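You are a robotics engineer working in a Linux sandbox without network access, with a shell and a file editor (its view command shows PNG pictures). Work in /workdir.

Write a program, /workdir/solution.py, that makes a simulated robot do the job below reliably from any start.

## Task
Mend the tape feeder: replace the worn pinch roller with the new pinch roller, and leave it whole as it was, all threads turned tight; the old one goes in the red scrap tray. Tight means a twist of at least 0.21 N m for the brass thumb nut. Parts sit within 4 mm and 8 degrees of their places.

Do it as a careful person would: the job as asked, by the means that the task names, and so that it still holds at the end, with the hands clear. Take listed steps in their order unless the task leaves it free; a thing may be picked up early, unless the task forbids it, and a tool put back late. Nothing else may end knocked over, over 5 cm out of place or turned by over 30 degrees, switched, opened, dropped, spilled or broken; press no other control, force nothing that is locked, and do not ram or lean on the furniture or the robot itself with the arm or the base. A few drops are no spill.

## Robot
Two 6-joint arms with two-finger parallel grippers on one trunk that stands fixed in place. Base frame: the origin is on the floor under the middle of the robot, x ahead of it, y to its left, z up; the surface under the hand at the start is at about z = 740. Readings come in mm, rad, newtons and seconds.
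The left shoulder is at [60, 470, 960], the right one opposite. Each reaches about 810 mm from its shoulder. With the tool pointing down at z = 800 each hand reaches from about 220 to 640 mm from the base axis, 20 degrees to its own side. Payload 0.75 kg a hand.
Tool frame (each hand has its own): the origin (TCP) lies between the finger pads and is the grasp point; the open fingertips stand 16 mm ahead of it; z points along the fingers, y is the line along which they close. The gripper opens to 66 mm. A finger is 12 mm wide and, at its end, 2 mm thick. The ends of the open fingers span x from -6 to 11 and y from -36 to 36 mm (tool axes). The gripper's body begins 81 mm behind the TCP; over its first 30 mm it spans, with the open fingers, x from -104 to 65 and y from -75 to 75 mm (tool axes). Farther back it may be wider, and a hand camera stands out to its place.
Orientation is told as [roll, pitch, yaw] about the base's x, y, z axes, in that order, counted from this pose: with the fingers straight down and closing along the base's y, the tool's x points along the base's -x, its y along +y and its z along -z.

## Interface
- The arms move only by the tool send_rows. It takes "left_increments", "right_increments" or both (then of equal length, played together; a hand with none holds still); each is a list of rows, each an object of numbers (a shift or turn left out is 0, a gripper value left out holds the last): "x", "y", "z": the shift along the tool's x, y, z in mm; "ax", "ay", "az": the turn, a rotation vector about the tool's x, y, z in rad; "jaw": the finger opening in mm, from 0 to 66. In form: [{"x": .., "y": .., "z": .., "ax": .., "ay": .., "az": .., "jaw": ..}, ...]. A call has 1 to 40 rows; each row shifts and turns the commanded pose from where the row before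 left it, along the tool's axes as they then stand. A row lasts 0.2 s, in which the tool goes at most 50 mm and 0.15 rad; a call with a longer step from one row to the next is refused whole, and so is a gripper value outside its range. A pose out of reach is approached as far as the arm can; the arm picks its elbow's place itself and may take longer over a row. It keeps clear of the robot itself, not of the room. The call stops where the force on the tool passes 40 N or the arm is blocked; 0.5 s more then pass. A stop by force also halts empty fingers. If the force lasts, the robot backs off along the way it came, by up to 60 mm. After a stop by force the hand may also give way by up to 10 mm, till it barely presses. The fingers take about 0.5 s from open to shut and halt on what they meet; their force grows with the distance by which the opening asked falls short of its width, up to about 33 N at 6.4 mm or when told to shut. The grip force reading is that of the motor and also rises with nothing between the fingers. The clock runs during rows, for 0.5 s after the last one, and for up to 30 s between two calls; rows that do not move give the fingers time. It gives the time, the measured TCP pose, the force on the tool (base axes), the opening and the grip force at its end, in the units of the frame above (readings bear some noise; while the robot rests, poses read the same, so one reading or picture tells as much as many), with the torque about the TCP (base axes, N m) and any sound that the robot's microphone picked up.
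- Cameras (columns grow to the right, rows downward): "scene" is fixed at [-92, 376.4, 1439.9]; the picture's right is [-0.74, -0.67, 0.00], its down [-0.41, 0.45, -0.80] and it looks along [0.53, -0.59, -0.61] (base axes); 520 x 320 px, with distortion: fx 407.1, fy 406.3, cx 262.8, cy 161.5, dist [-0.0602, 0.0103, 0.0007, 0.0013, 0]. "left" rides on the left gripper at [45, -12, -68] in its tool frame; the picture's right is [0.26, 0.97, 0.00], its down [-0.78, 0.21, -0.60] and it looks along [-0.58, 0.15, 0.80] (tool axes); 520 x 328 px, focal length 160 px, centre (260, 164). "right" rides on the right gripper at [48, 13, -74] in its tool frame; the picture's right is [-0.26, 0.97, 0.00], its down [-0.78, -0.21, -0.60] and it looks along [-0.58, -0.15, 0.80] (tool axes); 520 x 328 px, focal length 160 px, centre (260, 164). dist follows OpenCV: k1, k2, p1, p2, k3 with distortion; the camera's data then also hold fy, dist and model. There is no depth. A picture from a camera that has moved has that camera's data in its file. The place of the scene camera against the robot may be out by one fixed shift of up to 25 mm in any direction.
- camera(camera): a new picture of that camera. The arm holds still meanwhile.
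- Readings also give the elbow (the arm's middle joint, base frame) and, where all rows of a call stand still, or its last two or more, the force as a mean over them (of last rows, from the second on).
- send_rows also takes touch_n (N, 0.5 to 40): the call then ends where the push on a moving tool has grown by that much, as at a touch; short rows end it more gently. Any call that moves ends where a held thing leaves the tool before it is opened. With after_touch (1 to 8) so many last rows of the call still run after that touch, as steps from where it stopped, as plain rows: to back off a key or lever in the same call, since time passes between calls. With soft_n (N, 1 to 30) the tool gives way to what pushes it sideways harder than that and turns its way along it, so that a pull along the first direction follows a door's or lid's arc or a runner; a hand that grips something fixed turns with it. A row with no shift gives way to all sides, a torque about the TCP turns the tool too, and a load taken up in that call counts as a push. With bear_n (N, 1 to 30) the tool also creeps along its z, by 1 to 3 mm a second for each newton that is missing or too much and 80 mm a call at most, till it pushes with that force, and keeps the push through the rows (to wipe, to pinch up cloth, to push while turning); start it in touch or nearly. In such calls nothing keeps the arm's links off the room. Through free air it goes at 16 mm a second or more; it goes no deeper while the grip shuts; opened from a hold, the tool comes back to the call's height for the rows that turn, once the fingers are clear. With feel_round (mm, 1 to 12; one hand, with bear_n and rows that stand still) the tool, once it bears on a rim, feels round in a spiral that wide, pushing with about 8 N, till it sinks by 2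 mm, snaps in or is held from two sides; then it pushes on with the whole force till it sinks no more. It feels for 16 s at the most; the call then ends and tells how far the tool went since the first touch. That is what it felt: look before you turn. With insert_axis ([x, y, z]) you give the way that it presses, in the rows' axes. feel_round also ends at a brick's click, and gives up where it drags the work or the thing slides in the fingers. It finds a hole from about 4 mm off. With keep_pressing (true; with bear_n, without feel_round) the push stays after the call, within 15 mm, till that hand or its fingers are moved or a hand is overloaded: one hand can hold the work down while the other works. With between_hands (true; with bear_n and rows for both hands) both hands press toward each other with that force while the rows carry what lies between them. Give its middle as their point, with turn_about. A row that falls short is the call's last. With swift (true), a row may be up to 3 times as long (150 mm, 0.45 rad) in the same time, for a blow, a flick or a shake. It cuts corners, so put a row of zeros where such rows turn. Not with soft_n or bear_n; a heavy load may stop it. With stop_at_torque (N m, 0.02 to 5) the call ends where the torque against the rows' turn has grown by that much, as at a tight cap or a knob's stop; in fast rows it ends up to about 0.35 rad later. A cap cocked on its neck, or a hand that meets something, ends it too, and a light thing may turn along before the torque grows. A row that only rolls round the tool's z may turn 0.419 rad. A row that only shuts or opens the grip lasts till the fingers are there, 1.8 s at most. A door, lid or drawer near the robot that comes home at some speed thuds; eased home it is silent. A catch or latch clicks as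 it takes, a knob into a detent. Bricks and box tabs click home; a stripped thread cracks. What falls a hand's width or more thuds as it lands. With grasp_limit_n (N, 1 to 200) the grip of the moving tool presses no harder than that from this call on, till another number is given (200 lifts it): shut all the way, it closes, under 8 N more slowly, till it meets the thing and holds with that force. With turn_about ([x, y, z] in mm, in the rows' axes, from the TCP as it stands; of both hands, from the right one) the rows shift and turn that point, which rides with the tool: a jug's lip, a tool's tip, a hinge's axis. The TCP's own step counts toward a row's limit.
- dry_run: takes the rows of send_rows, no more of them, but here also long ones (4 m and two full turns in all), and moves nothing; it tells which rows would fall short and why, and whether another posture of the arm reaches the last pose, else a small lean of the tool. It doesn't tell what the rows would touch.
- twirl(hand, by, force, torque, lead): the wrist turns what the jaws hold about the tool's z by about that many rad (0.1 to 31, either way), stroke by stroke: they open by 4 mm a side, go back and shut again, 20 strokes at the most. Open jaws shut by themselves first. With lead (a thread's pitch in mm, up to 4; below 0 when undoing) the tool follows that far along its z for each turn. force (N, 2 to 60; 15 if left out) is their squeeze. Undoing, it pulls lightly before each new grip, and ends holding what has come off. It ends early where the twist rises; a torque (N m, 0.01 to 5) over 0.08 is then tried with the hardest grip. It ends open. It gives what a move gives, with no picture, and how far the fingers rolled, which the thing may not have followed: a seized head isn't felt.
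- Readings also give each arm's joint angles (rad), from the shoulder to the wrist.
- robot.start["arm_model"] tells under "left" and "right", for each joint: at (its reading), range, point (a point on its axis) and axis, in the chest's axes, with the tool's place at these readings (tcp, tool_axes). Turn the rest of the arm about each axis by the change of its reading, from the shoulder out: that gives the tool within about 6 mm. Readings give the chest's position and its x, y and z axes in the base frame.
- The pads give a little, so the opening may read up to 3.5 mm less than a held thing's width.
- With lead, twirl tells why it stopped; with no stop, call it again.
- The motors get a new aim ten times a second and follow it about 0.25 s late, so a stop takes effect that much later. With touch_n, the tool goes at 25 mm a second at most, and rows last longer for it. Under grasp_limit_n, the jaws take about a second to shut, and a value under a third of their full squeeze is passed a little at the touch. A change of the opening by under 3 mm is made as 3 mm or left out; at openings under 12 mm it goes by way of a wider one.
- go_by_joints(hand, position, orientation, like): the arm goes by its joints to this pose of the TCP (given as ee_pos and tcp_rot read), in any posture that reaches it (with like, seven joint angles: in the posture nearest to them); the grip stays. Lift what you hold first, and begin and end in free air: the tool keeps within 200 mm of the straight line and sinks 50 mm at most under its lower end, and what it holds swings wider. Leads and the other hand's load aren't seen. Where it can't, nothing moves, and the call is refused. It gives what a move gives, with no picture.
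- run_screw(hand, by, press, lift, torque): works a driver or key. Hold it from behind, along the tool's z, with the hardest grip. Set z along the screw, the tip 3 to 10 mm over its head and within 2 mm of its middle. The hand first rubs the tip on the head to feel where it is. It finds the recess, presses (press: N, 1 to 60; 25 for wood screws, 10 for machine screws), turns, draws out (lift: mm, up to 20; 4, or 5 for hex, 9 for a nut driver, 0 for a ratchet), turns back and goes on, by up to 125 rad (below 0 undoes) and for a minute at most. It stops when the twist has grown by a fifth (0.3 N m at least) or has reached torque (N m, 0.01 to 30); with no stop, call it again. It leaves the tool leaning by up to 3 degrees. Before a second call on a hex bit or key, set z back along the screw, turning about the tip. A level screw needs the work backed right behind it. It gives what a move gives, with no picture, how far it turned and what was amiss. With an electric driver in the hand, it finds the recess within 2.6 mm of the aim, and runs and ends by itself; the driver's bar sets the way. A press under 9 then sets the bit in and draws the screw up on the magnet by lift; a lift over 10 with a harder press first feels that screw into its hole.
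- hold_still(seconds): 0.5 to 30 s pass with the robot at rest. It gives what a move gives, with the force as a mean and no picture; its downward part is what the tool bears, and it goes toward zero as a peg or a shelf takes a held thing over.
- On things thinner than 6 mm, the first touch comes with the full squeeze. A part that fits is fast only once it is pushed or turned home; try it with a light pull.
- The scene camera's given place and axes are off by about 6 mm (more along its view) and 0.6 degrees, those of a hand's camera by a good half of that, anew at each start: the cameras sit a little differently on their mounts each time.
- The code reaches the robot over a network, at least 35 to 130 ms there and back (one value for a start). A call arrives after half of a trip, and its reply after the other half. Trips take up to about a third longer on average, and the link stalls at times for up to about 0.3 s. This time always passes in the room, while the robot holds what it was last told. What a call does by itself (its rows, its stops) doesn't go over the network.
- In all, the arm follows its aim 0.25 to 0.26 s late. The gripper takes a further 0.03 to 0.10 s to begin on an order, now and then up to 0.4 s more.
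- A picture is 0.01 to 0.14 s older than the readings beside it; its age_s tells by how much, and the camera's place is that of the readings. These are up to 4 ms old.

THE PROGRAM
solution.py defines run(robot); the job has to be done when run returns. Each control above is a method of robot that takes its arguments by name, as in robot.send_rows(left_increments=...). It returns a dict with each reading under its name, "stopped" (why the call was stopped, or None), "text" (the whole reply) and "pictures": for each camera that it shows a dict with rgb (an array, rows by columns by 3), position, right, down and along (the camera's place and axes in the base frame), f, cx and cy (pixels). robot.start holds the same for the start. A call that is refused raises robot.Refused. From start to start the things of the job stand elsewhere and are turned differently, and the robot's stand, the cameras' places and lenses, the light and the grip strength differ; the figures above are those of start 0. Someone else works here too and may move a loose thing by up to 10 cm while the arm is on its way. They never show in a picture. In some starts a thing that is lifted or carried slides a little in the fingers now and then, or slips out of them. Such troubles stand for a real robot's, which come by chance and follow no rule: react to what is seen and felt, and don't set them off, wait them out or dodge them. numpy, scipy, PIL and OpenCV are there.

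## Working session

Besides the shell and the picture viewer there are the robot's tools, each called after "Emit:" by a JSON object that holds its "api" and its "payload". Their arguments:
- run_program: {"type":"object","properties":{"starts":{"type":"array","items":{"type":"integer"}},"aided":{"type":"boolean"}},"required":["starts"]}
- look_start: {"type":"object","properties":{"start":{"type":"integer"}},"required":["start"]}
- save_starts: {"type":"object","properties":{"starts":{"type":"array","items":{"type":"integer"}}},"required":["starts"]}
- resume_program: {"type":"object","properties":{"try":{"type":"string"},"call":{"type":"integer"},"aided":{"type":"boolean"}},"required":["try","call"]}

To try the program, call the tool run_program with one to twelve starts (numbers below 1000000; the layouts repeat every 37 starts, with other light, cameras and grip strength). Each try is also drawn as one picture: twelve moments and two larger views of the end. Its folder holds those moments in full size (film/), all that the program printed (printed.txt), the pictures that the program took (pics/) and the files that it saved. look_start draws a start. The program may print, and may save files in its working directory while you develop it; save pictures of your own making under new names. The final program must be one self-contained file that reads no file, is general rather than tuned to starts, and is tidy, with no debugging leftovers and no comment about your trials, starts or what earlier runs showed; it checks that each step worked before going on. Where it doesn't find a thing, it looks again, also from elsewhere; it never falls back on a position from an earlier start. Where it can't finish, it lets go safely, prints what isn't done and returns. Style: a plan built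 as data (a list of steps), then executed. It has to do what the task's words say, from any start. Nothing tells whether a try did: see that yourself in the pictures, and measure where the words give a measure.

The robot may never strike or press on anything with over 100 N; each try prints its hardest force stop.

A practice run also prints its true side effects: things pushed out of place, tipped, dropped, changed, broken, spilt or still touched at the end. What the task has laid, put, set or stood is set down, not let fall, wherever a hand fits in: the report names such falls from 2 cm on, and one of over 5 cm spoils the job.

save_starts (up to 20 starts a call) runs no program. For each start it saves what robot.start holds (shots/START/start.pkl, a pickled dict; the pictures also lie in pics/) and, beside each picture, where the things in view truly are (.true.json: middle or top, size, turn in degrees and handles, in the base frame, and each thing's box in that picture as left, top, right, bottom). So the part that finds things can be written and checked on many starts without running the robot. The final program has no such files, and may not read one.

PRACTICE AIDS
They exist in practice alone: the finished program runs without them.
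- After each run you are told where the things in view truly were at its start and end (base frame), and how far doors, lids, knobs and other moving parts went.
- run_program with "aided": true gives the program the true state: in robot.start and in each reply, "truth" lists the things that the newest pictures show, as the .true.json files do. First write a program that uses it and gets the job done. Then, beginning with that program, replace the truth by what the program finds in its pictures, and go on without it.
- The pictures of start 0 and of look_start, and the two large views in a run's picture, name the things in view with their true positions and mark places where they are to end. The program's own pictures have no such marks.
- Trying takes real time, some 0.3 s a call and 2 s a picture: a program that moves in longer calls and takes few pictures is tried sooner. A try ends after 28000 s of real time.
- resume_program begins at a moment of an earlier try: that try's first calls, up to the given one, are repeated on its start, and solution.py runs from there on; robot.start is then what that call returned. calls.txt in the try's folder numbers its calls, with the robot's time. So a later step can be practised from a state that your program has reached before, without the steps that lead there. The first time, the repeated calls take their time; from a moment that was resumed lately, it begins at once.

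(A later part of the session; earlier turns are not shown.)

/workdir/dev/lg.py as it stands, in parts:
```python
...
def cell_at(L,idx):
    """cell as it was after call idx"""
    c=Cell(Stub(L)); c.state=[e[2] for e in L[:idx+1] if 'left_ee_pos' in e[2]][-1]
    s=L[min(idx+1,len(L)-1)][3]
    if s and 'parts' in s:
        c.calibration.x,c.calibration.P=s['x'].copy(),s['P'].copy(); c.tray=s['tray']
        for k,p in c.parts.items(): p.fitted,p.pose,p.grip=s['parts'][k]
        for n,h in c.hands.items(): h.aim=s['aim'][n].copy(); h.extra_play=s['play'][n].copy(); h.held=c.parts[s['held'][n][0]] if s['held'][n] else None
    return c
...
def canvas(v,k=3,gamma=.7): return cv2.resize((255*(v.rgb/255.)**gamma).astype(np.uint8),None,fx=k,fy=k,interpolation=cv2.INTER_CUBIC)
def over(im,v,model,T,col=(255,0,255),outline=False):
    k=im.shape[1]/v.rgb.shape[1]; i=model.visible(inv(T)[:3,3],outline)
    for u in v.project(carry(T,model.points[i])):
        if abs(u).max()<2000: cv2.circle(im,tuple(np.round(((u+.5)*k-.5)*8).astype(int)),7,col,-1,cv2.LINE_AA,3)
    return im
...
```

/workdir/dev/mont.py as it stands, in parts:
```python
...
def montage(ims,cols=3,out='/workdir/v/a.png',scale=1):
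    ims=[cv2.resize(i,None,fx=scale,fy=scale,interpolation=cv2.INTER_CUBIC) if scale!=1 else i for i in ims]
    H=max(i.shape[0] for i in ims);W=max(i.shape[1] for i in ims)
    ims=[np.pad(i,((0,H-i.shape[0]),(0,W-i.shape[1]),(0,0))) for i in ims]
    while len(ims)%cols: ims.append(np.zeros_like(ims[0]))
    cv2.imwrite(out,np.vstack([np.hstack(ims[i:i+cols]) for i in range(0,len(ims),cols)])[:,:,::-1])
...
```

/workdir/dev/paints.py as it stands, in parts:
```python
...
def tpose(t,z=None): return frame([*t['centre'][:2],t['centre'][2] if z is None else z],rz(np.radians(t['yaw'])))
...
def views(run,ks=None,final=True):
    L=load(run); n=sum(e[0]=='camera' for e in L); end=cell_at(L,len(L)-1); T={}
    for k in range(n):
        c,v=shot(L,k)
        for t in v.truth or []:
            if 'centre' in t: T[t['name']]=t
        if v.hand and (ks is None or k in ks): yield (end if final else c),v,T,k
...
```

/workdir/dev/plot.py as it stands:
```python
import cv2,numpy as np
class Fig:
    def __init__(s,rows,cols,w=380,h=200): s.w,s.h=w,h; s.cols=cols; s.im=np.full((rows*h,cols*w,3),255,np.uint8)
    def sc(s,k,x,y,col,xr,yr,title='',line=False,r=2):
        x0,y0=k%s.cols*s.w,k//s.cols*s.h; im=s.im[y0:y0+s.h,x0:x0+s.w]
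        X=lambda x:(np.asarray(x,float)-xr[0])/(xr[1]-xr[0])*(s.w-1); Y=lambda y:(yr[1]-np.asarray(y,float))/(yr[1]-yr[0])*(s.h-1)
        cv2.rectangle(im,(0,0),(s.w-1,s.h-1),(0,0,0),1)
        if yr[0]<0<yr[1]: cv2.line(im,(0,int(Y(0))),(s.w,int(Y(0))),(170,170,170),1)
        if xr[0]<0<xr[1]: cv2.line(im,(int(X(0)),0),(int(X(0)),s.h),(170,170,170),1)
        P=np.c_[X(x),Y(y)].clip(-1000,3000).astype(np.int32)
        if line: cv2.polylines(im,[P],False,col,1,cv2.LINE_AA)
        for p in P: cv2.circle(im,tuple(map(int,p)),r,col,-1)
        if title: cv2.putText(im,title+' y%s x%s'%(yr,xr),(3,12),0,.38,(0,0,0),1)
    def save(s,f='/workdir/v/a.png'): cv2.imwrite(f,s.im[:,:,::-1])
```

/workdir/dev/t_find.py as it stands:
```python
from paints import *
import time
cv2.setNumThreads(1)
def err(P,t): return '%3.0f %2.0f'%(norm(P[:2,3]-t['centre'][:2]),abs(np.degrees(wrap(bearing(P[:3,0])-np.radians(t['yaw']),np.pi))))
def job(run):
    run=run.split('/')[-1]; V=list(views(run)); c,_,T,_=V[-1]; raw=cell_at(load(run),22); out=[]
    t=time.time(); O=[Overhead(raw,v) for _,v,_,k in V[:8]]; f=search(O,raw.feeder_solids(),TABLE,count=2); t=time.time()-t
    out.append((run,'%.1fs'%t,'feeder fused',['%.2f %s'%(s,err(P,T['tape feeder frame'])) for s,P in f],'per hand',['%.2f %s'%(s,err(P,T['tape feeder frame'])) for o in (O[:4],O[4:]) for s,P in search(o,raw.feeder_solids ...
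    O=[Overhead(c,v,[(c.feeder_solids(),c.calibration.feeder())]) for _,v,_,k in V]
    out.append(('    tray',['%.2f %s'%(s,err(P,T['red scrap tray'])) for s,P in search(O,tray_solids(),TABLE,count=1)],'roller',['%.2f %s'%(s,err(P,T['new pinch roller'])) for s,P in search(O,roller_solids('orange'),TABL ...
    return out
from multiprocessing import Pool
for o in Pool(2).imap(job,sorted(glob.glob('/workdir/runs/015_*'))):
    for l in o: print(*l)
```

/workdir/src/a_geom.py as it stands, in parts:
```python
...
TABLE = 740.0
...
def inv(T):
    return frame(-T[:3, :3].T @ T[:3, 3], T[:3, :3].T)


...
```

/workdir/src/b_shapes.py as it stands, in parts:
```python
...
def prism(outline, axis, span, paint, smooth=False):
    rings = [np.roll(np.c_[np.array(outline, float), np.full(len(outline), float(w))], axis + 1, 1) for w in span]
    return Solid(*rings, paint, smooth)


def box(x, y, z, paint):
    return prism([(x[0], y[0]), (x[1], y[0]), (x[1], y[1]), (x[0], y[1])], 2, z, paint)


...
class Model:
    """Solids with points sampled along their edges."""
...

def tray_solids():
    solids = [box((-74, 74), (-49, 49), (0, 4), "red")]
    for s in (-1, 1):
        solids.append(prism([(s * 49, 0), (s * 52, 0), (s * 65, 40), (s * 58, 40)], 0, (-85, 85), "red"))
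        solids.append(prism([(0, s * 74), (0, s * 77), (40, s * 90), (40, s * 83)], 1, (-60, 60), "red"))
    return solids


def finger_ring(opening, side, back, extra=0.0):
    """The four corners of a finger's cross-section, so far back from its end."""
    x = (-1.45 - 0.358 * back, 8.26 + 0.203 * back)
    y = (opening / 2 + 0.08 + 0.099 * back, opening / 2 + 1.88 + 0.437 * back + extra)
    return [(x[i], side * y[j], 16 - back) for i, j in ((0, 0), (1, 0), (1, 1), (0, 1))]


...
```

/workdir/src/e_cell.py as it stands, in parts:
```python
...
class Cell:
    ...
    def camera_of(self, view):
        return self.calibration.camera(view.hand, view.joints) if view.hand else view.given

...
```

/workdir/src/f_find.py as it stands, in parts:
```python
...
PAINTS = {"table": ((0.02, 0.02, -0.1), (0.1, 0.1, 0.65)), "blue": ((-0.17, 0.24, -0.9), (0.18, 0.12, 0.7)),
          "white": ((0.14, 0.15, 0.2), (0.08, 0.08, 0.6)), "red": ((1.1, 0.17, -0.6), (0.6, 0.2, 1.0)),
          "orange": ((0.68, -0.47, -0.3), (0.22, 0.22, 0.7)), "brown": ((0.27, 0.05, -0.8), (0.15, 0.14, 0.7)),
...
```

View /workdir/v/a.png

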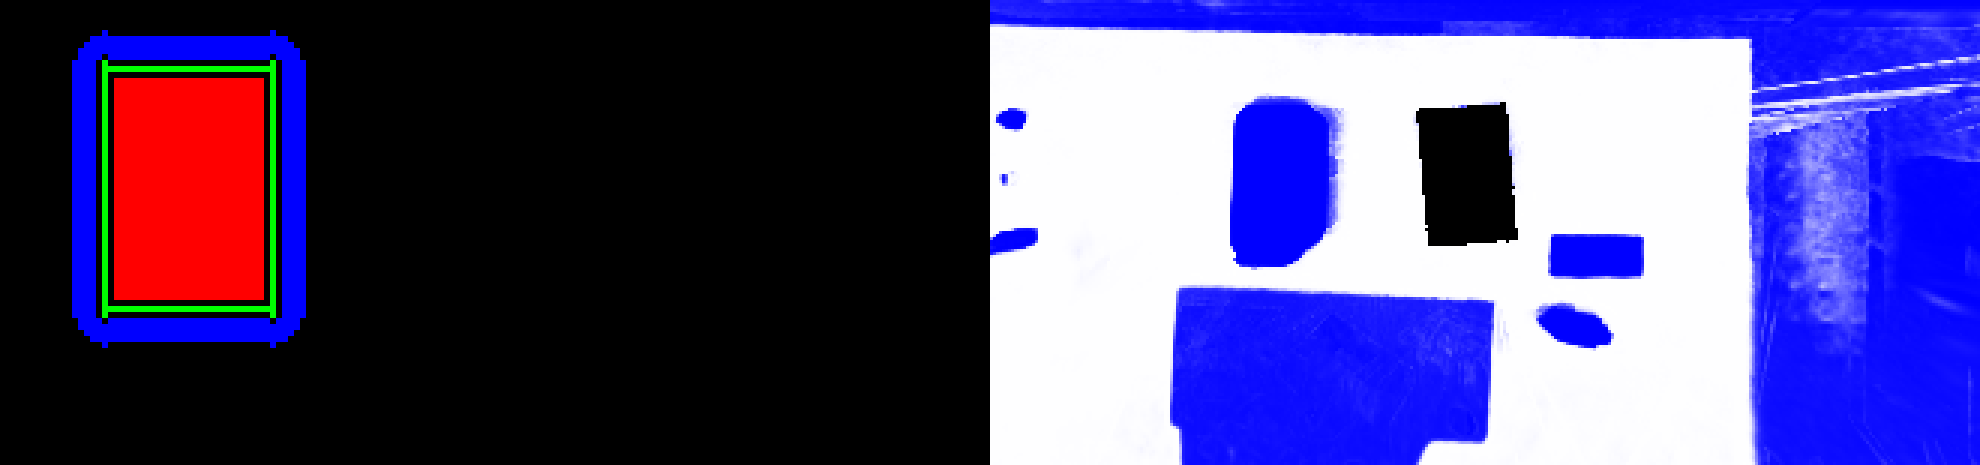

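```bash
cd /workdir/dev && grep -n "MARK\|pic " ../runs/012_start16/out.txt | grep -A12 "MARK scrap" | cut -c1-80; cat > t1.py <<'EOF'
from paints import *
import sys
ims=[]
for run,ks in (('012_start16',eval(sys.argv[1])),('015_start38',(7,8))):
  for c,v,T,k in views(run,ks,final=run[:3]=='015'):
    im=canvas(v,2,.8); over(im,v,Model(tray_solids(),5),inv(c.camera_of(v))@tpose(T['red scrap tray'],TABLE),(0,255,255)); ims.append(im)
montage(ims,2,scale=.9)
EOF
```

```text
170:==== MARK scrap call 142 t 278.6
172:  [pic 25 call 144 right]
175:  [pic 26 call 146 right]
181:  [pic 27 call 161 right]
186:  [pic 28 call 163 right]
197:  [pic 29 call 173 right]
200:==== MARK roller in call 173 t 315.0
203:  [pic 30 call 176 left]
206:  [pic 31 call 178 left]
212:  [pic 32 call 185 left]
217:  [pic 33 call 187 left]
223:  [pic 34 call 193 left]
245:  [pic 35 call 219 left]
```

```bash
cd /workdir/dev && sed -i "s/h.extra_play=s\['play'\]\[n\].copy(); //" lg.py && python3 t1.py "(28,29)"
```

```text
(no output)
```

View /workdir/v/a.png

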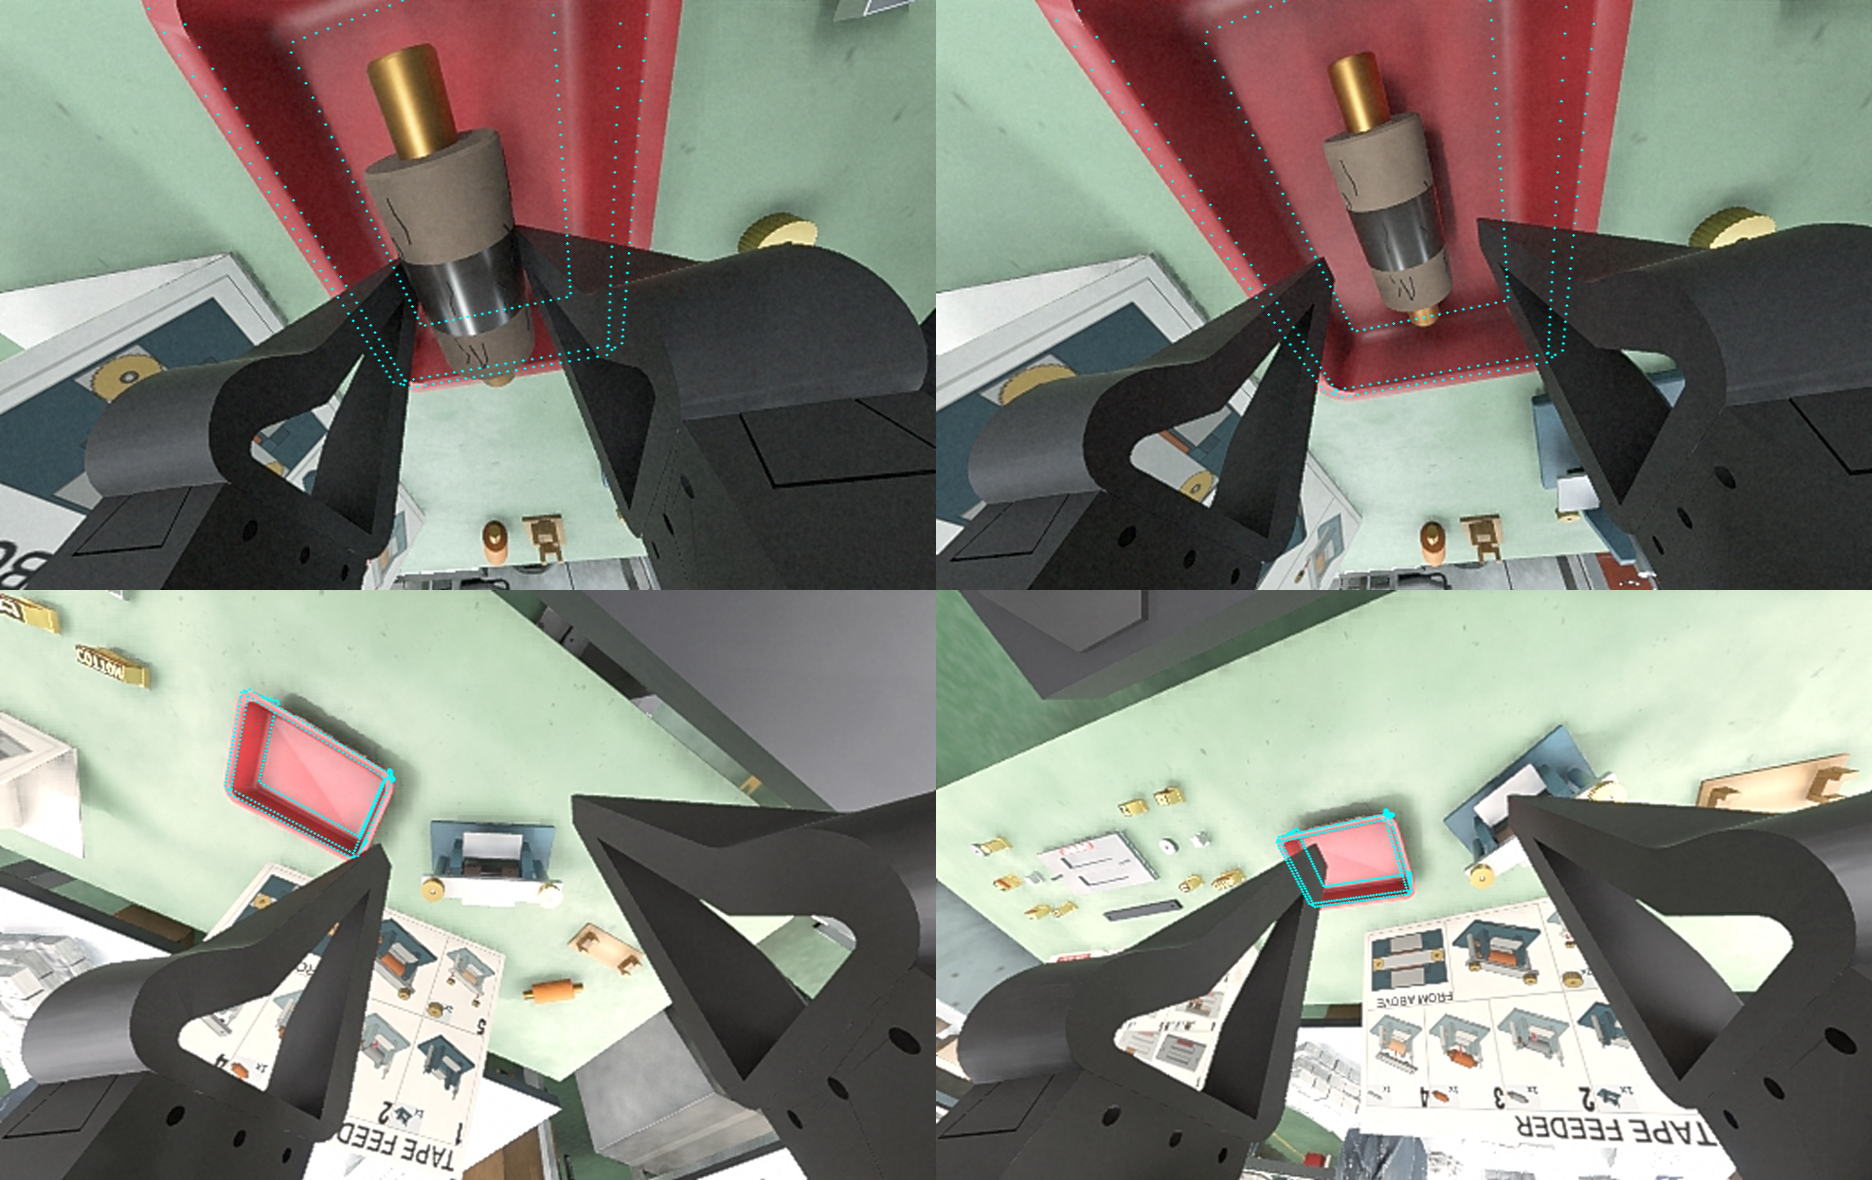

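```bash
cd /workdir/src && python3 - <<'EOF'
p='b_shapes.py'; s=open(p).read()
a=s.index('def tray_solids'); b=s.index('def finger_ring')
s=s[:a]+'''def tray_solids():
    solids = [box((-84, 84), (-59, 59), (0, 4), "red")]
    for s in (-1, 1):
        solids.append(prism([(s * 51, 0), (s * 56, 0), (s * 66, 38), (s * 61, 38)], 0, (-85, 85), "red"))
        solids.append(prism([(0, s * 76), (0, s * 81), (38, s * 91), (38, s * 86)], 1, (-60, 60), "red"))
        solids.append(box((-92, 92), (s * 61, s * 72), (36, 41), "red"))
        solids.append(box((s * 86, s * 97), (-67, 67), (36, 41), "red"))
    return solids


'''+s[b:]
open(p,'w').write(s)
p='f_find.py'; s=open(p).read()
s=s.replace('"red": ((1.1, 0.17, -0.6), (0.6, 0.2, 1.0))','"red": ((1.0, 0.17, -0.5), (0.72, 0.17, 1.3))')
open(p,'w').write(s)
EOF
cd ../dev; sed -i 's/^    t=time.time(); O=\[Overhead(raw/    #/; s/^    out.append((run,.%.1fs/    #/' t_find.py; time OMP_NUM_THREADS=1 python3 t_find.py
```

```text
    tray ['0.84   8  1'] roller ['0.58   8 10', '0.22  49 40']
    tray ['0.77   4  0'] roller ['0.57  10  1', '0.20  47 44']
    tray ['0.71   1  0'] roller ['0.46   4  1', '0.12  46 37']
    tray ['0.82   1  0'] roller ['0.65   5  3', '0.19  47 48']
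    tray ['0.76   5  0'] roller ['0.43   7  8', '0.15  43 37']
    tray ['0.72   8  0'] roller ['0.63   4  0', '0.23  52 53']
    tray ['0.78   1  0'] roller ['0.60   7  5', '0.21  48 32']
    tray ['0.78   6  0'] roller ['0.61   4 13', '0.20  47 28']
    tray ['0.76   9  0'] roller ['0.44   3  1', '0.11  47  7']
    tray ['0.79   5  0'] roller ['0.54   5  5', '0.20  45 34']
    tray ['0.78   2  0'] roller ['0.63   4  5', '0.18  51  2']
    tray ['0.75  16  0'] roller ['0.65   5  2', '0.23  46 35']
real	0m20.301s
user	0m38.353s
sys	0m0.787s
```

```bash
cd /workdir/src && python3 - <<'EOF'
p='b_shapes.py'; s=open(p).read()
s=s.replace('def finger_ring','''def rest_solids():
    return [box((-62.5, 62.5), (-27.5, 27.5), (0, 6), "wood")] + [box((s * 38, s * 52), (-18, 18), (6, 30), "wood") for s in (-1, 1)]


def leaflet_solids():
    return [box((-210, 210), (-96, 96), (0, 2), "paper"), prism([(-96, 0), (96, 0), (96, 265)], 0, (-210, 210), "paper")]


def finger_ring''',1)
open(p,'w').write(s)
EOF
cd ../dev; cat > t1.py <<'EOF'
from paints import *
ims=[]
for run,ks in (('012_start16',(30,31)),('015_start37',(4,5,7)),('015_start56',(3,))):
  for c,v,T,k in views(run,ks,final=run[:3]=='015'):
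    im=canvas(v,2,.8); over(im,v,Model(rest_solids(),3),inv(c.camera_of(v))@tpose(T['roller rest'],TABLE),(0,0,255))
    if 'leaflet' in T: over(im,v,Model(leaflet_solids(),8),inv(c.camera_of(v))@tpose(T['leaflet'],TABLE),(255,0,255))
    ims.append(im)
montage(ims,2,scale=.85)
EOF
python3 t1.py
```

```text
(no output)
```

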